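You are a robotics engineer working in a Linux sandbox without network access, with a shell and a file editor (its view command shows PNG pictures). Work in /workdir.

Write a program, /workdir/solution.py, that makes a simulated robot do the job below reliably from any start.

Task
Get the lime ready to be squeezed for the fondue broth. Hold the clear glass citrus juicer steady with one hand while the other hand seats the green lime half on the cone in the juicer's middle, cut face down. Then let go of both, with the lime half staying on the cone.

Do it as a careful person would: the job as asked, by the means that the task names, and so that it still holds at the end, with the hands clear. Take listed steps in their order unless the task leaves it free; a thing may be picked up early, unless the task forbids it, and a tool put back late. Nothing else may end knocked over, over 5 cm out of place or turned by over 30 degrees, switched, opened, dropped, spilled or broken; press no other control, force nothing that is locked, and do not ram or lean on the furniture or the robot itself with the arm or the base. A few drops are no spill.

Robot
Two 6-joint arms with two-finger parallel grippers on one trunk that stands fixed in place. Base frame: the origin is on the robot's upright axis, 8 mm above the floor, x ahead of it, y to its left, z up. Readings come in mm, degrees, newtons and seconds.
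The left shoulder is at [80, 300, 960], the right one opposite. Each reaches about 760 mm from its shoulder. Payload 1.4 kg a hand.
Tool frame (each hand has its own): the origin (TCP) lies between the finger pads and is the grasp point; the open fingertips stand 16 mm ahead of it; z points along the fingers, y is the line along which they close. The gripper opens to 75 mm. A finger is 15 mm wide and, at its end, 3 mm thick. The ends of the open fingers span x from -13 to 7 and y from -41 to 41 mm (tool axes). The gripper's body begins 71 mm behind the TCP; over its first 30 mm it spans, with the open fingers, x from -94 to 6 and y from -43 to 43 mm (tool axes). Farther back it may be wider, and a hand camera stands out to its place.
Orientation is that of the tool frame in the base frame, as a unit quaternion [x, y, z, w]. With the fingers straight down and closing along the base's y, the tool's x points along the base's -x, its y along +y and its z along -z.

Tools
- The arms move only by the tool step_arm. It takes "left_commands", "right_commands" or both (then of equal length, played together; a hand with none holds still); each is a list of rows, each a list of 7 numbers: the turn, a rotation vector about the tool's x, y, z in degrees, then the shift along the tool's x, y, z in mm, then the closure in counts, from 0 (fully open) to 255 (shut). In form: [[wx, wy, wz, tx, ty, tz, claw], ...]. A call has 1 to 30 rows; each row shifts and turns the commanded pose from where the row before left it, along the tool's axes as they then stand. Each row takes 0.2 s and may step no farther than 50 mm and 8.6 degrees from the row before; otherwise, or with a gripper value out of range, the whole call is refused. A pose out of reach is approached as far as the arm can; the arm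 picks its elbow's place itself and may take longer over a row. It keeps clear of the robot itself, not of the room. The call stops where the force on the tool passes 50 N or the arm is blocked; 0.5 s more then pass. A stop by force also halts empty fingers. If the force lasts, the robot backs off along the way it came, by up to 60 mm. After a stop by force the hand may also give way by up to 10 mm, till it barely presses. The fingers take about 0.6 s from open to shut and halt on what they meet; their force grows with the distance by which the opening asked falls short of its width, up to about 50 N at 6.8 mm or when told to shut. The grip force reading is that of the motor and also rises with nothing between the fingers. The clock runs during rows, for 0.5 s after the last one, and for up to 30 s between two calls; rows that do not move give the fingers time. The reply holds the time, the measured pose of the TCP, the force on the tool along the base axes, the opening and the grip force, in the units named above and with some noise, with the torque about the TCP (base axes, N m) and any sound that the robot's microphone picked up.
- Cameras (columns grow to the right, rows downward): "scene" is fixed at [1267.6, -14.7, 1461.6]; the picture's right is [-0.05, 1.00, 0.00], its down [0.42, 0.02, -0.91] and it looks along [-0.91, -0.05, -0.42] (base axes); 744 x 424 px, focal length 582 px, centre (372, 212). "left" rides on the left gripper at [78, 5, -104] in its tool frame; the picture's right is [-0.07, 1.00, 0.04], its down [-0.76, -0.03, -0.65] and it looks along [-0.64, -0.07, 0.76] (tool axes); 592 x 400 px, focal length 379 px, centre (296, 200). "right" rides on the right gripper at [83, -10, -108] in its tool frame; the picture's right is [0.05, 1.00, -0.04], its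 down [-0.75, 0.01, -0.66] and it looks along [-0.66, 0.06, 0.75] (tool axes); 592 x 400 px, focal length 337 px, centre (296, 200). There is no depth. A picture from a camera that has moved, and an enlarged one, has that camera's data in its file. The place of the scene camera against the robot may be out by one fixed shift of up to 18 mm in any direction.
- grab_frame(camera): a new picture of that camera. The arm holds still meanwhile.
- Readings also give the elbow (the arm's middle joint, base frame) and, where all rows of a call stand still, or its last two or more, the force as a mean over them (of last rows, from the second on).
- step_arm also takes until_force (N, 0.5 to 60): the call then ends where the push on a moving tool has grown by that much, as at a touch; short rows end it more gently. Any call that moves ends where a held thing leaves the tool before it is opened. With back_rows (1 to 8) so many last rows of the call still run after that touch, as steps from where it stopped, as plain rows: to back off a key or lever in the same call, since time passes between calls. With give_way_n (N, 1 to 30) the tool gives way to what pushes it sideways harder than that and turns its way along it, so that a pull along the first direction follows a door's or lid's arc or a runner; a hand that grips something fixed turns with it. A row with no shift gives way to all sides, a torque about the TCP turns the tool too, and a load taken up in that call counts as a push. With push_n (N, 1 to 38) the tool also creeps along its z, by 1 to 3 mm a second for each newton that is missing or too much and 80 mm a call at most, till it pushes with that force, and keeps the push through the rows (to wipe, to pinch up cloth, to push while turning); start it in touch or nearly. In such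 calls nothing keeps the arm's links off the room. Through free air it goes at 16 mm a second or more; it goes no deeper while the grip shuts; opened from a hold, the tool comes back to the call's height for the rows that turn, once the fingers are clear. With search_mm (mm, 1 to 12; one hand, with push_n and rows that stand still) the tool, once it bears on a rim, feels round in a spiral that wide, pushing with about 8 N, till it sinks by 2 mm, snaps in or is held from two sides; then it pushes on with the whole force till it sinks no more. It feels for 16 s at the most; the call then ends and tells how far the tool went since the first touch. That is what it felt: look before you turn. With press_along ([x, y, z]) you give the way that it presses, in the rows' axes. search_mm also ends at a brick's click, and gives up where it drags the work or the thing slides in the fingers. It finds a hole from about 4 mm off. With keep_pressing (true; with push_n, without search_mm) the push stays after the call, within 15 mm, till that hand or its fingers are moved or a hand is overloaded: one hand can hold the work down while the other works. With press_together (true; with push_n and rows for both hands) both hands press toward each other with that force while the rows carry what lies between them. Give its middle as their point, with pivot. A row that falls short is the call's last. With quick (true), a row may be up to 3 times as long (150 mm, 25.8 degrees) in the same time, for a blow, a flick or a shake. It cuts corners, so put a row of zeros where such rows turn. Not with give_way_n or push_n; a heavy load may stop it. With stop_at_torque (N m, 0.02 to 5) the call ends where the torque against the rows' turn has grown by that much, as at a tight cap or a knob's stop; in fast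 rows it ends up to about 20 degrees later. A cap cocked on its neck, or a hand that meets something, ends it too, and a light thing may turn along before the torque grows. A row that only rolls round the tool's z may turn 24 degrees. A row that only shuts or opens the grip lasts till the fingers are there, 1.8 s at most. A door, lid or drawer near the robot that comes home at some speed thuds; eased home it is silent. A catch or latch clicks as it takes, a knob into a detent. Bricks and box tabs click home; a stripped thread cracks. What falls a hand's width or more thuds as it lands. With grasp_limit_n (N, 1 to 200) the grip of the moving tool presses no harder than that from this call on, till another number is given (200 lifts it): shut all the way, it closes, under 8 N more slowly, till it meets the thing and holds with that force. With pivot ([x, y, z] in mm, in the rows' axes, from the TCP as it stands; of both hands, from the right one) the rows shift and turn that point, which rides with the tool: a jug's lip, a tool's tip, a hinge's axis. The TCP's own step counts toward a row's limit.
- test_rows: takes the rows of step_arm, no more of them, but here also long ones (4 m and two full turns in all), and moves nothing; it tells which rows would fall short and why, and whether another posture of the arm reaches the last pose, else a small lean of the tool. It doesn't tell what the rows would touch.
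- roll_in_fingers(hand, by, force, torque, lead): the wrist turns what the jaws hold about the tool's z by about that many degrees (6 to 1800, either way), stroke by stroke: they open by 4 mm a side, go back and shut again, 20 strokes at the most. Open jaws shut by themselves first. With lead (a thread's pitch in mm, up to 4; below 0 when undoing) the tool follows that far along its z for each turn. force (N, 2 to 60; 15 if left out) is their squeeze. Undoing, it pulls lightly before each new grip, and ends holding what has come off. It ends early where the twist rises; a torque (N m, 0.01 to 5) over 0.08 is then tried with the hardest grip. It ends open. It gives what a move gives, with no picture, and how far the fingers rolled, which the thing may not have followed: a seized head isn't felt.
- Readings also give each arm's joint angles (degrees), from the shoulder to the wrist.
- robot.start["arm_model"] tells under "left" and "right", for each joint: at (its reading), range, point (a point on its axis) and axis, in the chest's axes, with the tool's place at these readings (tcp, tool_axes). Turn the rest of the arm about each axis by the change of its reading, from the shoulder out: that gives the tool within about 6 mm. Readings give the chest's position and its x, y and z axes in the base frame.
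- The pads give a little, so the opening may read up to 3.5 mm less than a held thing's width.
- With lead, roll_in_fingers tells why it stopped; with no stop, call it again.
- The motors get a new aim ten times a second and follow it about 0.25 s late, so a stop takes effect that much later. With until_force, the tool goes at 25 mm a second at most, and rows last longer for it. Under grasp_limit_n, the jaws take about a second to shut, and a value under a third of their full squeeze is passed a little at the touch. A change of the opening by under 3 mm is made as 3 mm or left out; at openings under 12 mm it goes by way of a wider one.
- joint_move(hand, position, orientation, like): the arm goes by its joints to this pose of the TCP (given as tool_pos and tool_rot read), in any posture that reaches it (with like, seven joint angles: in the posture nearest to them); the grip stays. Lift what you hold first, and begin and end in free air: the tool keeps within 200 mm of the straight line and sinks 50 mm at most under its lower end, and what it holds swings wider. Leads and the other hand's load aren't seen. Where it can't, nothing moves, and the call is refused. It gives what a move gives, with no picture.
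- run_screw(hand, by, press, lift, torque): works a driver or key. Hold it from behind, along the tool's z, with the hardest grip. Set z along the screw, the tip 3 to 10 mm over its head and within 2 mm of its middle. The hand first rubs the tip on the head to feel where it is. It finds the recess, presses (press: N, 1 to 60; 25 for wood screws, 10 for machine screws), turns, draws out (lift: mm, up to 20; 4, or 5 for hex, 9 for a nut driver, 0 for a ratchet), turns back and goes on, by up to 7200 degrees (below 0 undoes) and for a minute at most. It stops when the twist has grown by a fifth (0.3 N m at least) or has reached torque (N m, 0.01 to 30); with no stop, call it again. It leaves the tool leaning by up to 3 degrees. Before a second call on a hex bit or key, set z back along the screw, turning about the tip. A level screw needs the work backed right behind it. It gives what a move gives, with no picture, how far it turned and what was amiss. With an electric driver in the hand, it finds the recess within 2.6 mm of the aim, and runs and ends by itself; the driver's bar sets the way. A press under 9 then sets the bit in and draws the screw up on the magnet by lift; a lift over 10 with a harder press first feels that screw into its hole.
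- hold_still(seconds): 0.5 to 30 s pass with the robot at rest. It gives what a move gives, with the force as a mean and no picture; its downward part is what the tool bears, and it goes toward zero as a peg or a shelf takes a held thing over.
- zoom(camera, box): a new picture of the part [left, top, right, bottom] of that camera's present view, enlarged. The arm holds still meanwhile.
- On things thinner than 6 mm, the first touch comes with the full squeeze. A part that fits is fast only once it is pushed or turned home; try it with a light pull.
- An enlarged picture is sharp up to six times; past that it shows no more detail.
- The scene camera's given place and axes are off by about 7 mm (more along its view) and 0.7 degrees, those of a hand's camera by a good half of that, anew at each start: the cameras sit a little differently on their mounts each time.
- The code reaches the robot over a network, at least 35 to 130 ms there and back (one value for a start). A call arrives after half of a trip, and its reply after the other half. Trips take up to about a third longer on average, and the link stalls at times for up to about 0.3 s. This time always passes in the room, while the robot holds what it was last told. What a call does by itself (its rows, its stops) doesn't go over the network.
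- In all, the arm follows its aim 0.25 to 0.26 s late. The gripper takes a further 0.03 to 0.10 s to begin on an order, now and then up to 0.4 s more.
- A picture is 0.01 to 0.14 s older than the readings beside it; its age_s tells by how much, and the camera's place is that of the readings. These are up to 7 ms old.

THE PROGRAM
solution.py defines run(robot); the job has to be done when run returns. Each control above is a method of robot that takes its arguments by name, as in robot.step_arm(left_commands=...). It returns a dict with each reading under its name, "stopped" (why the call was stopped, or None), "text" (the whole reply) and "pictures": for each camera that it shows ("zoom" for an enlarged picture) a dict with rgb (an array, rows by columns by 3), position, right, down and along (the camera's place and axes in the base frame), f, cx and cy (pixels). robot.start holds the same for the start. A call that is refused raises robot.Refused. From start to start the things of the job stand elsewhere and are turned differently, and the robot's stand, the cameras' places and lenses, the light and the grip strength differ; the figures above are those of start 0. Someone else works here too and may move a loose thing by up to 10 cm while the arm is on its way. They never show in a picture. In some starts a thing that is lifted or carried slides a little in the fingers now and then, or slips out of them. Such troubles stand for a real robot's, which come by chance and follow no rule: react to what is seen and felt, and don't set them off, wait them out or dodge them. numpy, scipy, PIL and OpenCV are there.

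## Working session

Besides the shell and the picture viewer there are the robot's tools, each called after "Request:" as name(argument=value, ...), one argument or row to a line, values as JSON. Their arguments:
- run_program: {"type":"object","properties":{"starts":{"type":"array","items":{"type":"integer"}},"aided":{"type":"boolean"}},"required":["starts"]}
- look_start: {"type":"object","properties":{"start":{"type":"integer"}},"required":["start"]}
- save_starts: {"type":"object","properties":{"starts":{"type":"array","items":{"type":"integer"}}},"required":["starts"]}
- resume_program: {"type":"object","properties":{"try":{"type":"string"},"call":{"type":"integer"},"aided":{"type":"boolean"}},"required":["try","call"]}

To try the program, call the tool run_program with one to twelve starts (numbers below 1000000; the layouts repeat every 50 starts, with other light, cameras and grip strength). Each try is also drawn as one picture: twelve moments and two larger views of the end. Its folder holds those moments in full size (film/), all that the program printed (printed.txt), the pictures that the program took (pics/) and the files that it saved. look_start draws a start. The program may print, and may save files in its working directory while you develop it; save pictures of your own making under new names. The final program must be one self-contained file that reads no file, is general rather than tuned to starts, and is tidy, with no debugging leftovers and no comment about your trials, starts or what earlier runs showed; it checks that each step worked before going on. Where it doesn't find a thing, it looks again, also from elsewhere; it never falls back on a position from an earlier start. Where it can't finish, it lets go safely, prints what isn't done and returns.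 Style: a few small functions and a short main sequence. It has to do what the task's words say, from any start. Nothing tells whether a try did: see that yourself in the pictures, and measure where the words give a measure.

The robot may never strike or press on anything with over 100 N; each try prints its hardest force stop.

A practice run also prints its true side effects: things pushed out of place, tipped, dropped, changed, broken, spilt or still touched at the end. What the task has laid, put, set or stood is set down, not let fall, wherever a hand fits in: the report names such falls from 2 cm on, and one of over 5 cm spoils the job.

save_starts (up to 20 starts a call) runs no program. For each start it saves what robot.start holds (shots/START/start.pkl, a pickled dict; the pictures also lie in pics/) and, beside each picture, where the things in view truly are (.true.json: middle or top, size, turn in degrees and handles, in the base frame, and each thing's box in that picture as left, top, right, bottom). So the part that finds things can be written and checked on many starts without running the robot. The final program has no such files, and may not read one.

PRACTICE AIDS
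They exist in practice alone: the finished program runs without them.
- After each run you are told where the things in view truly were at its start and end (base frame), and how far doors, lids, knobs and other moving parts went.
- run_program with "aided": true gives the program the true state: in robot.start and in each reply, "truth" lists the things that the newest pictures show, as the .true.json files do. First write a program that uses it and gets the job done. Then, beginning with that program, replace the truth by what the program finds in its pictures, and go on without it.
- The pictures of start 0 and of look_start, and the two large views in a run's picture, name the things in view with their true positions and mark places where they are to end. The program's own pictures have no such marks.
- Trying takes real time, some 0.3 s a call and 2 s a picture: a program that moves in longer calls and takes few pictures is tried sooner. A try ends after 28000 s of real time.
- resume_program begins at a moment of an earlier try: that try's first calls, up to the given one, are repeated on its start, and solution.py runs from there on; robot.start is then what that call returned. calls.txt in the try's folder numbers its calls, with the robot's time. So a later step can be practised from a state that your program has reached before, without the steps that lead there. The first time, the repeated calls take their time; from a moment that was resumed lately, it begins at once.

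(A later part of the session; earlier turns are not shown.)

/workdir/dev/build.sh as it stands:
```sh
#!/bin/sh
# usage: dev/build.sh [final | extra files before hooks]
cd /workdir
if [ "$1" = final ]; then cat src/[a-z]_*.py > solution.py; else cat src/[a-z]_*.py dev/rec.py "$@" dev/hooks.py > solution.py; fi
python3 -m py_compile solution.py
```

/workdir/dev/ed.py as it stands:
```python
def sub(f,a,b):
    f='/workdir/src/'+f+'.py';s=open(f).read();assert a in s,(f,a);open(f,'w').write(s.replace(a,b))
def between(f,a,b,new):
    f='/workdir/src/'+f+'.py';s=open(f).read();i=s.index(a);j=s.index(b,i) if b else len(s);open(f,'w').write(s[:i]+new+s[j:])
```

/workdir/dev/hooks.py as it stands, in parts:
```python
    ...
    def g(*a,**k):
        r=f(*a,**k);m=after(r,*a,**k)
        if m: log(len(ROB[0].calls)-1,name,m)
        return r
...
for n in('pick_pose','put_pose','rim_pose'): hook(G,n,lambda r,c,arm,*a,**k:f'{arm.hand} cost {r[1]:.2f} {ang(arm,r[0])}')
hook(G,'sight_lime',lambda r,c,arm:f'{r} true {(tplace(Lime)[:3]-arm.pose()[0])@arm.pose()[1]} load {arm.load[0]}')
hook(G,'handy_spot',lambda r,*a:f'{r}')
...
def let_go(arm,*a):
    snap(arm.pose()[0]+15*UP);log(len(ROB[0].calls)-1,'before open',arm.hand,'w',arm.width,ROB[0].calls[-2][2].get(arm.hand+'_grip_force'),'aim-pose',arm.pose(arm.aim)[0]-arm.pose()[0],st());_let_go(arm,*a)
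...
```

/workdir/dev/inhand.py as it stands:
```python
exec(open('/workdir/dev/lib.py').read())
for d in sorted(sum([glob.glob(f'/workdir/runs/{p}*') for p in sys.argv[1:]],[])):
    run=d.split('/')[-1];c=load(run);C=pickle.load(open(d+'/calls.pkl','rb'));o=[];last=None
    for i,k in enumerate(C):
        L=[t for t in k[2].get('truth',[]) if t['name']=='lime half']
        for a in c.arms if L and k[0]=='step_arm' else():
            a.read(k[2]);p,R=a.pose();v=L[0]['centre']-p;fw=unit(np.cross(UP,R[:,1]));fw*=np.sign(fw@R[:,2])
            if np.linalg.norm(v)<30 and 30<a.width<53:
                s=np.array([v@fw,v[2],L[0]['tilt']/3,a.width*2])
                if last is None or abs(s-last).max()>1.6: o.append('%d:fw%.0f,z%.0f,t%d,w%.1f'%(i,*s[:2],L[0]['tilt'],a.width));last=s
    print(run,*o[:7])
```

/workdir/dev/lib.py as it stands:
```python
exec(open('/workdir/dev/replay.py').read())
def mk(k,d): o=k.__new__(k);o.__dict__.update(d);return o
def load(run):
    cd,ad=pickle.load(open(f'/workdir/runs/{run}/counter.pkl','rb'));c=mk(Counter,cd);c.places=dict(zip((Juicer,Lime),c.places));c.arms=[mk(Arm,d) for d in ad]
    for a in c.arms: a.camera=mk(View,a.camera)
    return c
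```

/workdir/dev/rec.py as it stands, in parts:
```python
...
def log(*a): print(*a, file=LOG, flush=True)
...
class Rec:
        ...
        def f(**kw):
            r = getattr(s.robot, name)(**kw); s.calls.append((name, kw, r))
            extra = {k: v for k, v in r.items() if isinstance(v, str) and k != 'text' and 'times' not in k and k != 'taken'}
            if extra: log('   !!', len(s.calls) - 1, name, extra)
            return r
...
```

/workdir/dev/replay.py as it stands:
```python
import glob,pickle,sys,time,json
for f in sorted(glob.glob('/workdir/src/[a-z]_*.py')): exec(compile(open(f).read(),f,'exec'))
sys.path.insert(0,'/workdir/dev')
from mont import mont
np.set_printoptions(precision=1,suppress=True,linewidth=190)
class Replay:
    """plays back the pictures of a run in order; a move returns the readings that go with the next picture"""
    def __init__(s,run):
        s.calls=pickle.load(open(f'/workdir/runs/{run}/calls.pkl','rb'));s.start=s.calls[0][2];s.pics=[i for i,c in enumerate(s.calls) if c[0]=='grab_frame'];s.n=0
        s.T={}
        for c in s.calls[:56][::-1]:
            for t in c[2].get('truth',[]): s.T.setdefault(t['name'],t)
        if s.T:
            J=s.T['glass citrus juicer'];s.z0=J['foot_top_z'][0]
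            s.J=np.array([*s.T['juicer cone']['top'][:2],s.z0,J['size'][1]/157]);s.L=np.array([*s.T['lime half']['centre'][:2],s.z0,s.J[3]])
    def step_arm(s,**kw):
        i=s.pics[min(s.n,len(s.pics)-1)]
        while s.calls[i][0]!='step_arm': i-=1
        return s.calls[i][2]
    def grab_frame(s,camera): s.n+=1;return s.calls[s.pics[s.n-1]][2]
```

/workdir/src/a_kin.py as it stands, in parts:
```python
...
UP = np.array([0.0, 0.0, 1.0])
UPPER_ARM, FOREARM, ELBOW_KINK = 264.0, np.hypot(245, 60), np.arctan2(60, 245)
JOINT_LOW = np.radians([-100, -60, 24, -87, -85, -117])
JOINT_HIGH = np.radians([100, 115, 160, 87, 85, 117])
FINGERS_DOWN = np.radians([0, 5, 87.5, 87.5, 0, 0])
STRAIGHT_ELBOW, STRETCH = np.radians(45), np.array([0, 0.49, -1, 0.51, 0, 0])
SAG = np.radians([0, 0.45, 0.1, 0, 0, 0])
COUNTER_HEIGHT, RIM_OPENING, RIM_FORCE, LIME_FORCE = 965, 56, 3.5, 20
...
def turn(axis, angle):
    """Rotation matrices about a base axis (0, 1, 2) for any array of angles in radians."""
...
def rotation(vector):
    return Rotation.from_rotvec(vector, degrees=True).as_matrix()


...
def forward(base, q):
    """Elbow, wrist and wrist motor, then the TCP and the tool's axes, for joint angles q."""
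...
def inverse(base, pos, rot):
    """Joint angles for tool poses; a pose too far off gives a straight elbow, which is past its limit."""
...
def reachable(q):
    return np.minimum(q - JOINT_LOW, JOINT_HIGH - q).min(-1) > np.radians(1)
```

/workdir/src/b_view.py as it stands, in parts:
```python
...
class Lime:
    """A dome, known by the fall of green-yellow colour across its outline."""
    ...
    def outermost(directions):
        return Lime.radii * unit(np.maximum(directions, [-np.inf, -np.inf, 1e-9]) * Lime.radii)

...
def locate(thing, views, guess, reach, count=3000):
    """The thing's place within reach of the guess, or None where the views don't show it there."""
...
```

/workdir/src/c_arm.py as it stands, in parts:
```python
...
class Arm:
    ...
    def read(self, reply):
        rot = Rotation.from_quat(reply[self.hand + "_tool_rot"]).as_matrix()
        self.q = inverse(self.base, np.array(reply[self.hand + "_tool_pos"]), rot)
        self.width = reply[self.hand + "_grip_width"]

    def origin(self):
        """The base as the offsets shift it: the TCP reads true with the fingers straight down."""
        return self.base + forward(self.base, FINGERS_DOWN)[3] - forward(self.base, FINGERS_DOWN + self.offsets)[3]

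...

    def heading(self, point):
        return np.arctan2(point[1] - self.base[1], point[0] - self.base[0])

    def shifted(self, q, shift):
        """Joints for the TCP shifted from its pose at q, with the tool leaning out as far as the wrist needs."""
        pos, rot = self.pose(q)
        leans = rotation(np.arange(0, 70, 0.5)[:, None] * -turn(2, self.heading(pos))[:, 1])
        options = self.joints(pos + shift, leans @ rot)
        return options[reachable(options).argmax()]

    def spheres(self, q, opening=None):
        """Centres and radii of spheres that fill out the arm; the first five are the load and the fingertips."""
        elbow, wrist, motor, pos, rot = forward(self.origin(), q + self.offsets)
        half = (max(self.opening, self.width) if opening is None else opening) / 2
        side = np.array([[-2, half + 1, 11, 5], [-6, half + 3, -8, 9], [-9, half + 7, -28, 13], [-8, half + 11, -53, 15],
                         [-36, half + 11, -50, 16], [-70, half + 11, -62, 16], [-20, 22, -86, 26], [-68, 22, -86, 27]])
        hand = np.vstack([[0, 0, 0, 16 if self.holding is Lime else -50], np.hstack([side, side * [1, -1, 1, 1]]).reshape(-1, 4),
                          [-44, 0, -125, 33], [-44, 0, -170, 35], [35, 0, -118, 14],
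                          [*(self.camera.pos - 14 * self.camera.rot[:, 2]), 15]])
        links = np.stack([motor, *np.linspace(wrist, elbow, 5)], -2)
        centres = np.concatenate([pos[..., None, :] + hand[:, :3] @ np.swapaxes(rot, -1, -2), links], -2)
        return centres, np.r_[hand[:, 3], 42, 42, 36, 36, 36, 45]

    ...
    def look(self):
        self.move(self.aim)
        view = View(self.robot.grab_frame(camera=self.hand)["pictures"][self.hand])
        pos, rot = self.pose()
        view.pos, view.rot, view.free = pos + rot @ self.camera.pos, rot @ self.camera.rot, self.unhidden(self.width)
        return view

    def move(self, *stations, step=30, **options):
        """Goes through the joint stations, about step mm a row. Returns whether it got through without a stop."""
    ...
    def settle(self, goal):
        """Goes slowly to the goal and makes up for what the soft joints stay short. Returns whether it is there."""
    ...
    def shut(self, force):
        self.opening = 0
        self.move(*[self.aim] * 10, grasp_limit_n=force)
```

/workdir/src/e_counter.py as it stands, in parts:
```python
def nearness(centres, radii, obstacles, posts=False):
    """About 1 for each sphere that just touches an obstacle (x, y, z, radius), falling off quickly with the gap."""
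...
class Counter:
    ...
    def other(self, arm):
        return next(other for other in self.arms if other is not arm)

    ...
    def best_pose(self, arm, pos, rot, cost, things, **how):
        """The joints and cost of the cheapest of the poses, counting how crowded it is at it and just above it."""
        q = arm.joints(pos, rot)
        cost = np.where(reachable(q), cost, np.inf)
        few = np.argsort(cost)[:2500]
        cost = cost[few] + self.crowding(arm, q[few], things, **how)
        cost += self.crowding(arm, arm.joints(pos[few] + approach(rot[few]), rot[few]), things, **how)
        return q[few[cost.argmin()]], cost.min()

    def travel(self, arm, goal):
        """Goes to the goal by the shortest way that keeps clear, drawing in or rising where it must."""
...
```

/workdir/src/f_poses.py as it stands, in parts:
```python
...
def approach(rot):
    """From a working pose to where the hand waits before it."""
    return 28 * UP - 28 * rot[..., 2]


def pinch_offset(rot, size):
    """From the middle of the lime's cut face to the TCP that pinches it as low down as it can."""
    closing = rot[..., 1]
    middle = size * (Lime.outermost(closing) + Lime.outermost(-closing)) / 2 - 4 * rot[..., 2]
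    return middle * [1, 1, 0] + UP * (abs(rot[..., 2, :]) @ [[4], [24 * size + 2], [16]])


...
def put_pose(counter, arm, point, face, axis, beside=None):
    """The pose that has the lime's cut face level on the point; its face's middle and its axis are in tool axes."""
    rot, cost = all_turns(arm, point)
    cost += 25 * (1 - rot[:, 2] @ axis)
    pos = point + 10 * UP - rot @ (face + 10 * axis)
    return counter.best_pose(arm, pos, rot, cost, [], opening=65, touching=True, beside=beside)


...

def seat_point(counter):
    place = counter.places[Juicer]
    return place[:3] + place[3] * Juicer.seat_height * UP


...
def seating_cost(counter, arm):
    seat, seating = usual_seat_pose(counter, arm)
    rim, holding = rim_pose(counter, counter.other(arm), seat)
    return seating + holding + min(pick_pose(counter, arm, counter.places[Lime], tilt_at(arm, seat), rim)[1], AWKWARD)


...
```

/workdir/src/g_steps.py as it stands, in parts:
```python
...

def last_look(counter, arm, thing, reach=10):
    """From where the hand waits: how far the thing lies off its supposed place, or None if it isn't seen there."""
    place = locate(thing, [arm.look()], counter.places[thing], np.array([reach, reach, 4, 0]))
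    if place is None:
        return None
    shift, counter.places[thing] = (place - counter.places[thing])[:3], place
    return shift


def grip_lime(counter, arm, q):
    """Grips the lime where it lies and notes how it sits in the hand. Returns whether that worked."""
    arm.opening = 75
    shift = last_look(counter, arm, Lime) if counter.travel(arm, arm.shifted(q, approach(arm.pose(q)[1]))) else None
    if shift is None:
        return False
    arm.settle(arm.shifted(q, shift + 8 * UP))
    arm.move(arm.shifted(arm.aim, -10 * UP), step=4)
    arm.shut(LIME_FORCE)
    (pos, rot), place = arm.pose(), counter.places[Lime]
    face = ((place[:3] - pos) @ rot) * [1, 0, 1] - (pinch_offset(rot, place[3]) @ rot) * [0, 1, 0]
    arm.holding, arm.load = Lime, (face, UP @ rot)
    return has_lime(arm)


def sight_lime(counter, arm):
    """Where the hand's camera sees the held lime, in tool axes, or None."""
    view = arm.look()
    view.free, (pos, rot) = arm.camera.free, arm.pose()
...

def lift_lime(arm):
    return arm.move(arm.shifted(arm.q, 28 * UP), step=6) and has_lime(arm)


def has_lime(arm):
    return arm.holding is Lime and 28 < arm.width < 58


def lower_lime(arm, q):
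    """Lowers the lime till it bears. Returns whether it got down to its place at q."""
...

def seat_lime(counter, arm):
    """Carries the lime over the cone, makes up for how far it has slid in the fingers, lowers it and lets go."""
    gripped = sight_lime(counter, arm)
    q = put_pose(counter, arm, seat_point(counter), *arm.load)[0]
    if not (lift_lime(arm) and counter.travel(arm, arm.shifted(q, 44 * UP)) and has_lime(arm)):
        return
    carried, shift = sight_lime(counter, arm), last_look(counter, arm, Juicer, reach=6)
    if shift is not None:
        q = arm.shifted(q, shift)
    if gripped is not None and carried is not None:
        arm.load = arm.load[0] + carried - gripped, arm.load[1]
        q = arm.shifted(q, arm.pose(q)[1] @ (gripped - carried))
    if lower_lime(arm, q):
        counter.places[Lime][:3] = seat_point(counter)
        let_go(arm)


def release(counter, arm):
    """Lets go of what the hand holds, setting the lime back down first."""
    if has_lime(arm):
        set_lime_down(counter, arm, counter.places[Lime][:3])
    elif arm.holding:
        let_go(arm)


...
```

```bash
cd /workdir && cat > dev/y2.py <<'E'
exec(open('/workdir/dev/lib.py').read())
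def data21():
    c=load('020_start3');a=c.arms[1];C=pickle.load(open('runs/021_start3/calls.pkl','rb'));Q=[];L=[]
    for l in open('runs/021_start3/log.txt'):
        if l.startswith('POSE'):
            k=C[int(l.split()[1])][2];a.read(k);Q.append(a.q);L.append([t for t in k['truth'] if t['name']=='lime half'][0]['centre'])
    return a.base,np.array(Q),np.array(L)
def data8(s):
    D=pickle.load(open(f'runs/008_start{s}/data.pkl','rb'));base=np.array([60.,-300,960])
    cmd=np.array([d['cmd'] for d in D]);q=np.array([inverse(base,d['p'],d['R']) for d in D]);big=abs(np.degrees(np.diff(cmd,axis=0,prepend=cmd[:1]))).max(1)>1
    return base,q[big],np.array([d['L']['centre'] for d in D])[big]
def fk(base,q,roll):
    el,wr,mo,P,R=forward(base,q);ax=(turn(2,q[:,0])@turn(1,q[:,1]))[:,:,2];T=rotation(ax*roll)
    return el+np.einsum('nij,nj->ni',T,P-el),T@R
if __name__=='__main__':
  for nm,(base,q,L) in [('21',data21())]+[(s,data8(s)) for s in(16,23,25,34)]:
    print(nm,len(q),np.degrees(q.min(0)).round(),np.degrees(q.max(0)).round())
    for roll in(0,1):
        def res(x):
            P,R=fk(base,q+np.radians(x[6:12]),roll*x[12]);return np.r_[(P+R@x[:3]+x[3:6]-L).ravel(),x/[10,1,10,50,50,50,*[4]*7]]
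        o=optimize.least_squares(res,np.zeros(13),loss='soft_l1');r=o.fun[:-13].reshape(-1,3);x=o.x
        t=forward(base,FINGERS_DOWN)[3]-fk(base,FINGERS_DOWN[None]+np.radians(x[6:12]),roll*x[12])[0][0]
        print('  ',r.std(0),'hand',x[:3],'t',x[3:6],'t0',t,'d',x[6:])
        if nm=='21' and not roll: print(r.T.round())
E
python3 dev/y2.py
```

```text
21 45 [  3. -23.  30.  -7. -37. -48.] [ 58.  52. 144.  63.  36.  49.]
   [2.1 1.1 1.9] hand [-2.6 -0.1  2.3] t [21.4  1.  -5.7] t0 [22.5 -0.9 -6.1] d [-0.6  0.8 -0.8  6.3  1.6 -1.9  0. ]
[[ 0. -3. -2. -0.  0. -2. -1.  0. -1.  0. -2.  0. -2.  5.  1.  1. -1. -0. -1.  1. -2.  2. -1. -0.  1.  1. -0.  1.  4. -1.  0.  1.  0. -1.  8. -1.  6. -0.  1.  1. -0.  0. -0. -1. -0.]
 [ 0.  2. -0. -1. -0.  1. -1. -1. -0.  1.  2.  0.  1. -2. -1. -2.  2.  2.  0. -2.  2. -2.  1. -0.  0. -1.  1. -1.  0. -1.  1.  1. -1.  1. -1. -0. -1. -0. -0. -0.  0.  0.  1.  2. -1.]
 [ 0.  2.  4.  3. -3. -2. -1.  1.  1. -2. -1.  0.  1. -1. -1. -2. -0. -1. -0. -1.  3. -2.  2.  0.  2. -0.  1. -3.  0.  0.  1. -3.  0.  1.  4. -0.  3.  2. -1. -3.  2. -5. -2.  0. -1.]]
   [2.  1.1 1.9] hand [-2.6 -0.1  2.3] t [21.4  1.1 -5.8] t0 [22.6 -1.  -6.3] d [-0.5  0.8 -0.9  6.4  1.7 -1.9 -0.2]
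16 44 [-11. -18.  30. -18. -41. -87.] [ 46.  62. 141.  79.  41.  88.]
   [1.  1.2 0.9] hand [ 3.5 -0.1 -0.5] t [11.1  4.1 -1.2] t0 [12.   3.2 -1. ] d [ 0.1  0.   0.3  2.6 -0.9 -1.4  0. ]
   [1.  1.2 0.9] hand [ 3.5 -0.1 -0.6] t [10.8  4.5 -1.3] t0 [11.9  3.3 -0.9] d [ 0.3  0.   0.3  2.6 -0.7 -1.4 -0.4]
23 44 [-11. -22.  33.   7. -43. -87.] [ 49.  40. 118.  80.  41.  89.]
   [2.5 0.9 1.2] hand [ 13.1   0.1 -10.7] t [-24.5   0.8   2.4] t0 [-23.    0.6   2.6] d [-0.2  0.3 -0.5 -5.  -0.5  2.3  0. ]
   [2.5 0.9 1.2] hand [ 13.2   0.1 -10.7] t [-24.4   0.6   2.4] t0 [-23.1   0.5   2.6] d [-0.3  0.4 -0.5 -5.  -0.6  2.3  0.2]
25 44 [-11. -21.  27.  -3. -43. -87.] [ 50.  42. 128.  80.  41.  88.]
   [0.9 1.1 1.1] hand [0.7 0.2 2.1] t [-8.6 -1.2  2.1] t0 [-7.6 -0.9  1.8] d [ 0.6  0.1  0.  -1.8 -1.5  3.4  0. ]
   [0.9 1.1 1.1] hand [0.7 0.2 2. ] t [-8.7 -1.1  2.1] t0 [-7.7 -0.9  1.9] d [ 0.7  0.1  0.1 -1.8 -1.5  3.4 -0.1]
34 44 [-10. -22.  20.   4. -44. -87.] [ 50.  44. 120.  83.  40.  88.]
   [0.7 1.2 1.3] hand [-12.3  -0.3   5. ] t [10.4  4.4 -2.5] t0 [12.   4.5 -2.5] d [ 0.2  0.2 -0.2  3.1 -1.  -3.1  0. ]
   [0.7 1.1 1.3] hand [-12.2  -0.3   5. ] t [10.5  4.  -2.6] t0 [12.   4.5 -2.6] d [-0.   0.2 -0.2  3.1 -1.2 -3.   0.4]
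```

```bash
cd /workdir && cat > dev/y3.py <<'E'
exec(open('/workdir/dev/y2.py').read().split("if __name__")[0])
for base,q,L in (data21(),data8(23)):
    def res(x):
        P,R=fk(base,q+np.radians(x[6:12]),0);return np.r_[(P+R@x[:3]+x[3:6]-L).ravel(),x/[10,1,10,50,50,50,.3,.3,.3,4,4,4]]
    o=optimize.least_squares(res,np.zeros(12),loss='cauchy');r=o.fun[:-12].reshape(-1,3);print(o.x)
    P=forward(base,q)[3]
    for i in np.argsort(q[:,2])[:13]: print(np.degrees(q[i]).round(),P[i].round(),'rad %.0f'%np.hypot(*(P[i]-base)[:2]),r[i])
E
python3 dev/y3.py
```

```text
[-2.8 -0.1  2.6 22.3  1.3 -4.2 -0.5  0.5 -0.2  6.   1.6 -2.1]
[ 44.  52.  30.  62. -33.  30.] [ 516.   38. 1007.] rad 567 [ 8.8 -0.8  4.8]
[39. 44. 33. 54.  1.  1.] [ 510.   67. 1078.] rad 581 [ 7.4 -0.2  3.6]
[ 29.  40.  40.  48. -28.  45.] [ 600.  -63. 1093.] rad 590 [ 6.1 -1.7  0.4]
[25. 39. 43. 47. 22.  9.] [ 546.    1. 1077.] rad 572 [5.1 0.8 1.4]
[ 46.  47.  51.  27.   6. -44.] [521. 152. 998.] rad 646 [-0.2  1.7  2.7]
[ 58.  42.  52.  29.  16. -45.] [ 384.  242. 1041.] rad 631 [-1.2  0.3  4.9]
[ 37.  43.  56.  47. -10.  49.] [506.  46. 952.] rad 564 [ 0.4 -0.3  2.4]
[ 26.  28.  60.  60. -23.   4.] [ 513. -148. 1046.] rad 478 [-1.2  1.3 -1.3]
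[  3.  30.  60.  36. -23.  42.] [ 634. -307. 1082.] rad 574 [ 0.9  0.3 -4.2]
[ 25.  39.  62.  44.  23. -48.] [545. -39. 959.] rad 551 [ 0.8 -0.4 -0.1]
[45. 31. 66. 20. 15. 40.] [ 433.  169. 1084.] rad 599 [0.  0.2 2.9]
[29. 29. 67. 34. 14. 31.] [ 510.   23. 1043.] rad 554 [-1.2  2.2 -0.7]
[21. 27. 70. 33. -8. 19.] [ 575. -109. 1041.] rad 549 [ 0.8 -0.6 -1.9]
[ 13.1   0.1 -10.9 -23.9   1.    2.8  -0.1   0.2  -0.3  -5.   -0.6   2.2]
[ 11.  30.  33.  71.  -3. -50.] [ 555. -248. 1162.] rad 498 [-12.3   0.2   4.1]
[27. 27. 34. 80. -3. 55.] [ 455.  -68. 1163.] rad 458 [-7.9 -0.2  3.6]
[ 33.  40.  44.  30. -35. -46.] [ 621.  -81. 1145.] rad 602 [-7.2 -1.2  3.3]
[27. 17. 45. 79. -8.  2.] [ 427. -134. 1163.] rad 402 [0.5 0.4 1.5]
[ 41.  30.  50.  53. -24. -59.] [ 520.  -34. 1129.] rad 531 [-0.3  1.7  1.4]
[ 49.  30.  54.  43. -38.  53.] [ 478.   73. 1120.] rad 560 [-0.   0.3  2.1]
[ 38.  33.  54.  60. -41. -24.] [ 508. -103. 1075.] rad 489 [-0.6  0.5  1.3]
[ 1. 17. 57. 77. 35. 67.] [ 448. -162. 1165.] rad 412 [ 0.4 -1.1  0.5]
[ 38.  27.  61.  33.  -6. -61.] [ 549.    5. 1123.] rad 576 [ 0.6 -0.5  0.3]
[27. 17. 62. 44. 33. 48.] [ 430.   17. 1188.] rad 488 [-1.1  0.8  0.4]
[  8.  32.  63.  21.  41. -40.] [ 632. -126. 1099.] rad 598 [-1.1 -2.6  0.3]
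[ 4. 11. 63. 78. 17.  7.] [ 416. -221. 1122.] rad 365 [-0.9 -0.3 -0.4]
[46. 17. 63. 40. -0. 19.] [ 408.   77. 1158.] rad 513 [ 0.  -0.8  0.9]
```

```bash
cd /workdir && cat > dev/y4.py <<'E'
exec(open('/workdir/dev/y2.py').read().split("if __name__")[0])
def inh(run,rng):
    c=load(run);C=pickle.load(open(f'runs/{run}/calls.pkl','rb'));a=c.arms[1];Q=[];L=[]
    for i in rng:
        if C[i][0]=='step_arm': a.read(C[i][2]);Q.append(a.q);L.append([t for t in C[i][2]['truth'] if t['name']=='lime half'][0]['centre'])
    return a.base,np.array(Q),np.array(L)
b,q,L=data21();_,q2,L2=inh('020_start3',[97,114,115,122,126]);DS=[(b,np.vstack([q,q2]),np.vstack([L,L2])),data8(23),data8(16),data8(34),data8(25)]
def ik(base,q,t): return inverse(base-t,*forward(base,q)[3:])
def lin(base,q,t): return (ik(base,q,t*1e-3)-q)*1e3
def sc(d,cap,nrm): return np.minimum(1,cap/(np.linalg.norm(d,nrm,axis=1)+1e-9))[:,None]
def A(base,q,t,cap,nrm): d=lin(base,q,t);return q+d*sc(d,cap,nrm)
def B(base,q,t,cap,nrm):
    m=q
    for _ in range(8): d=lin(base,np.maximum(m,[-9,-9,.26,-9,-9,-9]),t);m=q+d*sc(d,cap,nrm)
    return m
def Cc(base,q,t,cap,nrm): d=ik(base,q,t)-q;return q+d*sc(d,cap,nrm)
def Dd(base,q,t,cap,nrm): return ik(base,q,t*sc(lin(base,q,t),cap,nrm))
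for f in(None,A,B,Cc,Dd):
  for nrm in(np.inf,2):
    out=[]
    for base,q,L in DS:
        def res(x):
            cap=np.radians(9+x[12])
            if f is None: P,R=forward(base+x[3:6]*sc(lin(base,q,x[3:6]),cap,nrm),q+np.radians(x[6:12]))[3:]
            else: P,R=forward(base,f(base,q,x[3:6],cap,nrm)+np.radians(x[6:12]))[3:]
            return np.r_[(P+R@x[:3]-L).ravel(),x/[10,1,10,50,50,50,.3,.3,.3,4,4,4,5]]
        o=optimize.least_squares(res,np.ones(13)*.1,loss='soft_l1',diff_step=1e-4);r=o.fun[:-13].reshape(-1,3);s=q[:,2]<np.radians(46)
        out.append('%.0f cap %.1f far %.1f'%(o.cost,9+o.x[12],np.sqrt((r[s]**2).sum(1).mean())))
    print(f and f.__name__,nrm,' | '.join(out))
E
python3 dev/y4.py
```

```text
None inf 106 cap 10.7 far 3.5 | 39 cap 8.6 far 2.2 | 44 cap 9.0 far 4.1 | 49 cap 11.2 far 4.4 | 50 cap 6.7 far 1.5
None 2 106 cap 12.5 far 3.3 | 39 cap 10.7 far 2.2 | 44 cap 10.2 far 4.1 | 49 cap 17.1 far 4.3 | 50 cap 8.1 far 1.5
A inf 111 cap 11.5 far 3.2 | 39 cap 7.9 far 1.9 | 41 cap 16.9 far 2.7 | 44 cap 17.7 far 2.5 | 50 cap 6.2 far 1.4
A 2 112 cap 14.0 far 3.3 | 39 cap 10.1 far 1.9 | 42 cap 20.7 far 2.7 | 44 cap 21.5 far 2.5 | 50 cap 7.5 far 1.4
B inf 131 cap 10.3 far 3.2 | 54 cap 6.6 far 3.3 | 50 cap 9.9 far 4.8 | 55 cap 8.9 far 4.4 | 52 cap 9.0 far 2.5
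B 2 131 cap 12.6 far 3.2 | 54 cap 8.4 far 3.3 | 51 cap 9.9 far 4.7 | 55 cap 10.7 far 4.4 | 52 cap 9.0 far 2.5
Cc inf 123 cap 12.5 far 4.9 | 48 cap 7.2 far 3.2 | 42 cap 15.9 far 2.5 | 42 cap 16.3 far 2.3 | 52 cap 9.0 far 2.5
Cc 2 123 cap 15.2 far 4.8 | 48 cap 9.1 far 3.2 | 43 cap 14.4 far 3.1 | 43 cap 20.0 far 2.3 | 50 cap 6.5 far 1.6
Dd inf 112 cap 10.3 far 3.3 | 42 cap 8.2 far 2.3 | 42 cap 16.5 far 2.5 | 44 cap 22.5 far 2.4 | 50 cap 6.7 far 1.5
Dd 2 112 cap 12.6 far 3.3 | 42 cap 10.2 far 2.3 | 43 cap 19.7 far 2.5 | 45 cap 26.2 far 2.5 | 50 cap 8.0 far 1.5
```

```bash
cd /workdir && grep -ln "origin()" dev/*.py src/*.py; python3 - <<'E'
exec(open('dev/ed.py').read())
between('c_arm','    def origin','    def heading','''    def true(self, q):
        """The true joint angles. The readings hide the shift of the TCP by the offsets, as far as the elbow allows."""
        shift = forward(self.base, FINGERS_DOWN + self.offsets)[3] - forward(self.base, FINGERS_DOWN)[3]
        change = 100 * (inverse(self.base + shift / 100, *forward(self.base, q)[3:]) - q)
        elbow = change[..., 2:3] + 1e-9
        return q + self.offsets + change * np.clip(elbow, *ELBOW_SLACK) / elbow

    def pose(self, q=None):
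        return forward(self.base, self.true(self.q if q is None else q))[3:]

    def joints(self, pos, rot):
        goal = inverse(self.base, pos, rot)
        q = goal - self.offsets
        for _ in range(4):
            q = q + goal - self.true(q)
        return q

''')
sub('c_arm','forward(self.origin(), q + self.offsets)','forward(self.base, self.true(q))')
sub('a_kin','SAG = np.radians([0, 0.45, 0.1, 0, 0, 0])','SAG, ELBOW_SLACK = np.radians([0, 0.45, 0.1, 0, 0, 0]), np.radians([-10.5, 8])')
between('f_poses','    q = arm.joints(pos, rot)\n    fit','def seat_point','''    pos, rot, cost = pos[cost < 5], rot[np.nonzero(cost < 5)[1]], cost[cost < 5]
    seater = np.column_stack(counter.other(arm).spheres(seat, 66))
    cost += nearness(*arm.spheres(arm.joints(pos, rot), 14), seater)
    return counter.best_pose(arm, pos, rot, cost, [Juicer, Lime], opening=RIM_OPENING, touching=True)


''')
E
cat > /tmp/t.py <<'E'
exec(open('/workdir/dev/lib.py').read())
for run in('020_start3','020_start7','020_start12'):
    c=load(run);a=c.arms[1];g=np.random.default_rng(0)
    q=g.uniform(JOINT_LOW-.2,JOINT_HIGH+.2,(60000,6));p,R=forward(a.base,q)[3:];p+=g.normal(size=p.shape)*20;k=(p[:,0]>300)&(p[:,2]<1300)&(p[:,2]>800)&(R[:,2,2]<0);p,R=p[k],R[k]
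    t=time.time();q=a.joints(p,R);t=time.time()-t;ok=reachable(q);e=np.linalg.norm(a.pose(q)[0]-p,axis=1)[ok];print(len(q),'%.2f'%t,ok.mean(),np.percentile(e,[50,90,99,99.9,100]),np.degrees(q[ok][np.argsort(-e)[:2]]).round().tolist())
    t=time.time();print(seating_cost(c,a),time.time()-t)
E
python3 /tmp/t.py; python3 dev/inhand.py 018 020; grep -n "offsets" dev/dry.py
```

```text
dev/y1.py
src/c_arm.py
5042 0.01 0.6552955176517256 [ 0.   0.   0.7  6.  12.2] [[34.0, 29.0, 146.0, -18.0, -84.0, 33.0], [59.0, 80.0, 25.0, 32.0, -83.0, 62.0]]
0.4927545632281728 1.646435260772705
5042 0.01 0.6307021023403412 [ 0.   0.   0.2  1.6 41.3] [[-59.0, 40.0, 147.0, -41.0, 84.0, -74.0], [-41.0, 51.0, 152.0, -82.0, 83.0, -4.0]]
0.4877663156083009 1.4851667881011963
5042 0.01 0.6451804839349464 [0.  0.  0.1 0.2 0.4] [[11.0, -14.0, 133.0, 40.0, -83.0, 107.0], [78.0, 34.0, 28.0, 37.0, -53.0, -11.0]]
1.0135901382208559 1.5336363315582275
018_start0 89:fw1,z4,t0,w48.3 108:fw2,z3,t46,w48.2 111:fw-0,z4,t14,w48.2 119:fw0,z3,t12,w48.2
018_start10 95:fw3,z3,t0,w49.0 111:fw0,z5,t24,w49.0 112:fw4,z2,t9,w49.0 118:fw4,z1,t2,w49.0 124:fw5,z-0,t13,w49.0 127:fw3,z2,t4,w49.0
018_start3 124:fw3,z0,t0,w42.9 141:fw3,z-3,t2,w42.9 142:fw1,z-6,t8,w42.9 145:fw-1,z-9,t1,w42.9 148:fw-1,z-11,t0,w42.9 153:fw-2,z-9,t1,w42.9 180:fw6,z5,t3,w45.2
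018_start4 93:fw-2,z-2,t0,w46.1 110:fw-2,z-1,t16,w46.1 113:fw0,z-3,t7,w46.1
018_start5 124:fw4,z-1,t0,w41.1 140:fw5,z-1,t28,w41.0 143:fw4,z-3,t19,w41.0 146:fw4,z-6,t2,w40.2
018_start7 93:fw2,z-0,t0,w42.3 108:fw-2,z-2,t12,w41.6
020_start11 137:fw-2,z-2,t0,w40.6 154:fw-2,z-4,t1,w40.6 161:fw-1,z-6,t1,w40.6 165:fw-2,z-5,t6,w40.3
020_start12 138:fw2,z-0,t0,w43.1
020_start13 95:fw-5,z1,t0,w41.1 114:fw-5,z-1,t1,w40.9
020_start15 136:fw1,z2,t0,w43.1 154:fw2,z-4,t1,w42.2 161:fw2,z-6,t1,w42.2
020_start16 95:fw-14,z1,t4,w34.0 164:fw-11,z-4,t105,w44.0 188:fw-11,z-3,t96,w43.6 189:fw-11,z-0,t90,w43.6 197:fw-11,z2,t86,w43.6 198:fw-13,z0,t83,w43.6 199:fw-12,z1,t83,w43.6
020_start17 139:fw1,z-0,t0,w41.1 157:fw-0,z-2,t1,w41.1
020_start3 97:fw8,z4,t0,w42.6 114:fw7,z2,t2,w42.6 115:fw5,z-6,t2,w42.6 127:fw5,z-4,t1,w42.6
020_start7 137:fw5,z-2,t0,w42.7 156:fw1,z-9,t1,w42.7 162:fw2,z-10,t10,w42.3 163:fw3,z-9,t15,w42.3 165:fw6,z-12,t44,w40.6
```

```bash
cd /workdir && python3 - <<'E'
exec(open('dev/ed.py').read())
sub('a_kin','-87, -85,','-87, -80,');sub('a_kin','87, 85,','87, 80,')
between('g_steps','def last_look','def lift_lime','''def grip_lime(counter, arm, q):
    """Grips the lime if it still lies there, and notes how it sits in the hand. Returns whether the grip is full."""
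    place, arm.opening = counter.places[Lime], 75
    if not counter.travel(arm, arm.shifted(q, approach(arm.pose(q)[1]))):
        return False
    if locate(Lime, [arm.look()], place, np.array([12, 12, 6, 0])) is None:
        return False
    arm.settle(arm.shifted(q, 8 * UP))
    arm.move(arm.shifted(arm.aim, -12 * UP), step=4)
    arm.shut(LIME_FORCE)
    pos, rot = arm.pose()
    face = ((place[:3] - pos) @ rot) * [1, 0, 1] - (pinch_offset(rot, place[3]) @ rot) * [0, 1, 0]
    arm.holding, arm.load = Lime, (face, UP @ rot)
    span = place[3] * (Lime.outermost(rot[:, 1]) - Lime.outermost(-rot[:, 1])) @ rot[:, 1]
    return 0.83 < arm.width / span < 1.1


''')
between('g_steps','def seat_lime','def release','''def seat_lime(counter, arm):
    """Carries the lime over the cone, lowers it and lets go."""
    q = put_pose(counter, arm, seat_point(counter), *arm.load)[0]
    if lift_lime(arm) and counter.travel(arm, arm.shifted(q, 46 * UP)) and has_lime(arm) and lower_lime(arm, q):
        counter.places[Lime][:3] = seat_point(counter)
        let_go(arm)


''')
s=open('dev/hooks.py').read()
s='\n'.join(l for l in s.split('\n') if 'sight_lime' not in l)
open('dev/hooks.py','w').write(s)
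E
dev/build.sh && python3 dev/dry.py 009_start4 | tail -3 | cut -c1-170
```

```text
The lime half sits on the cone.
cpu 38.32737259
```

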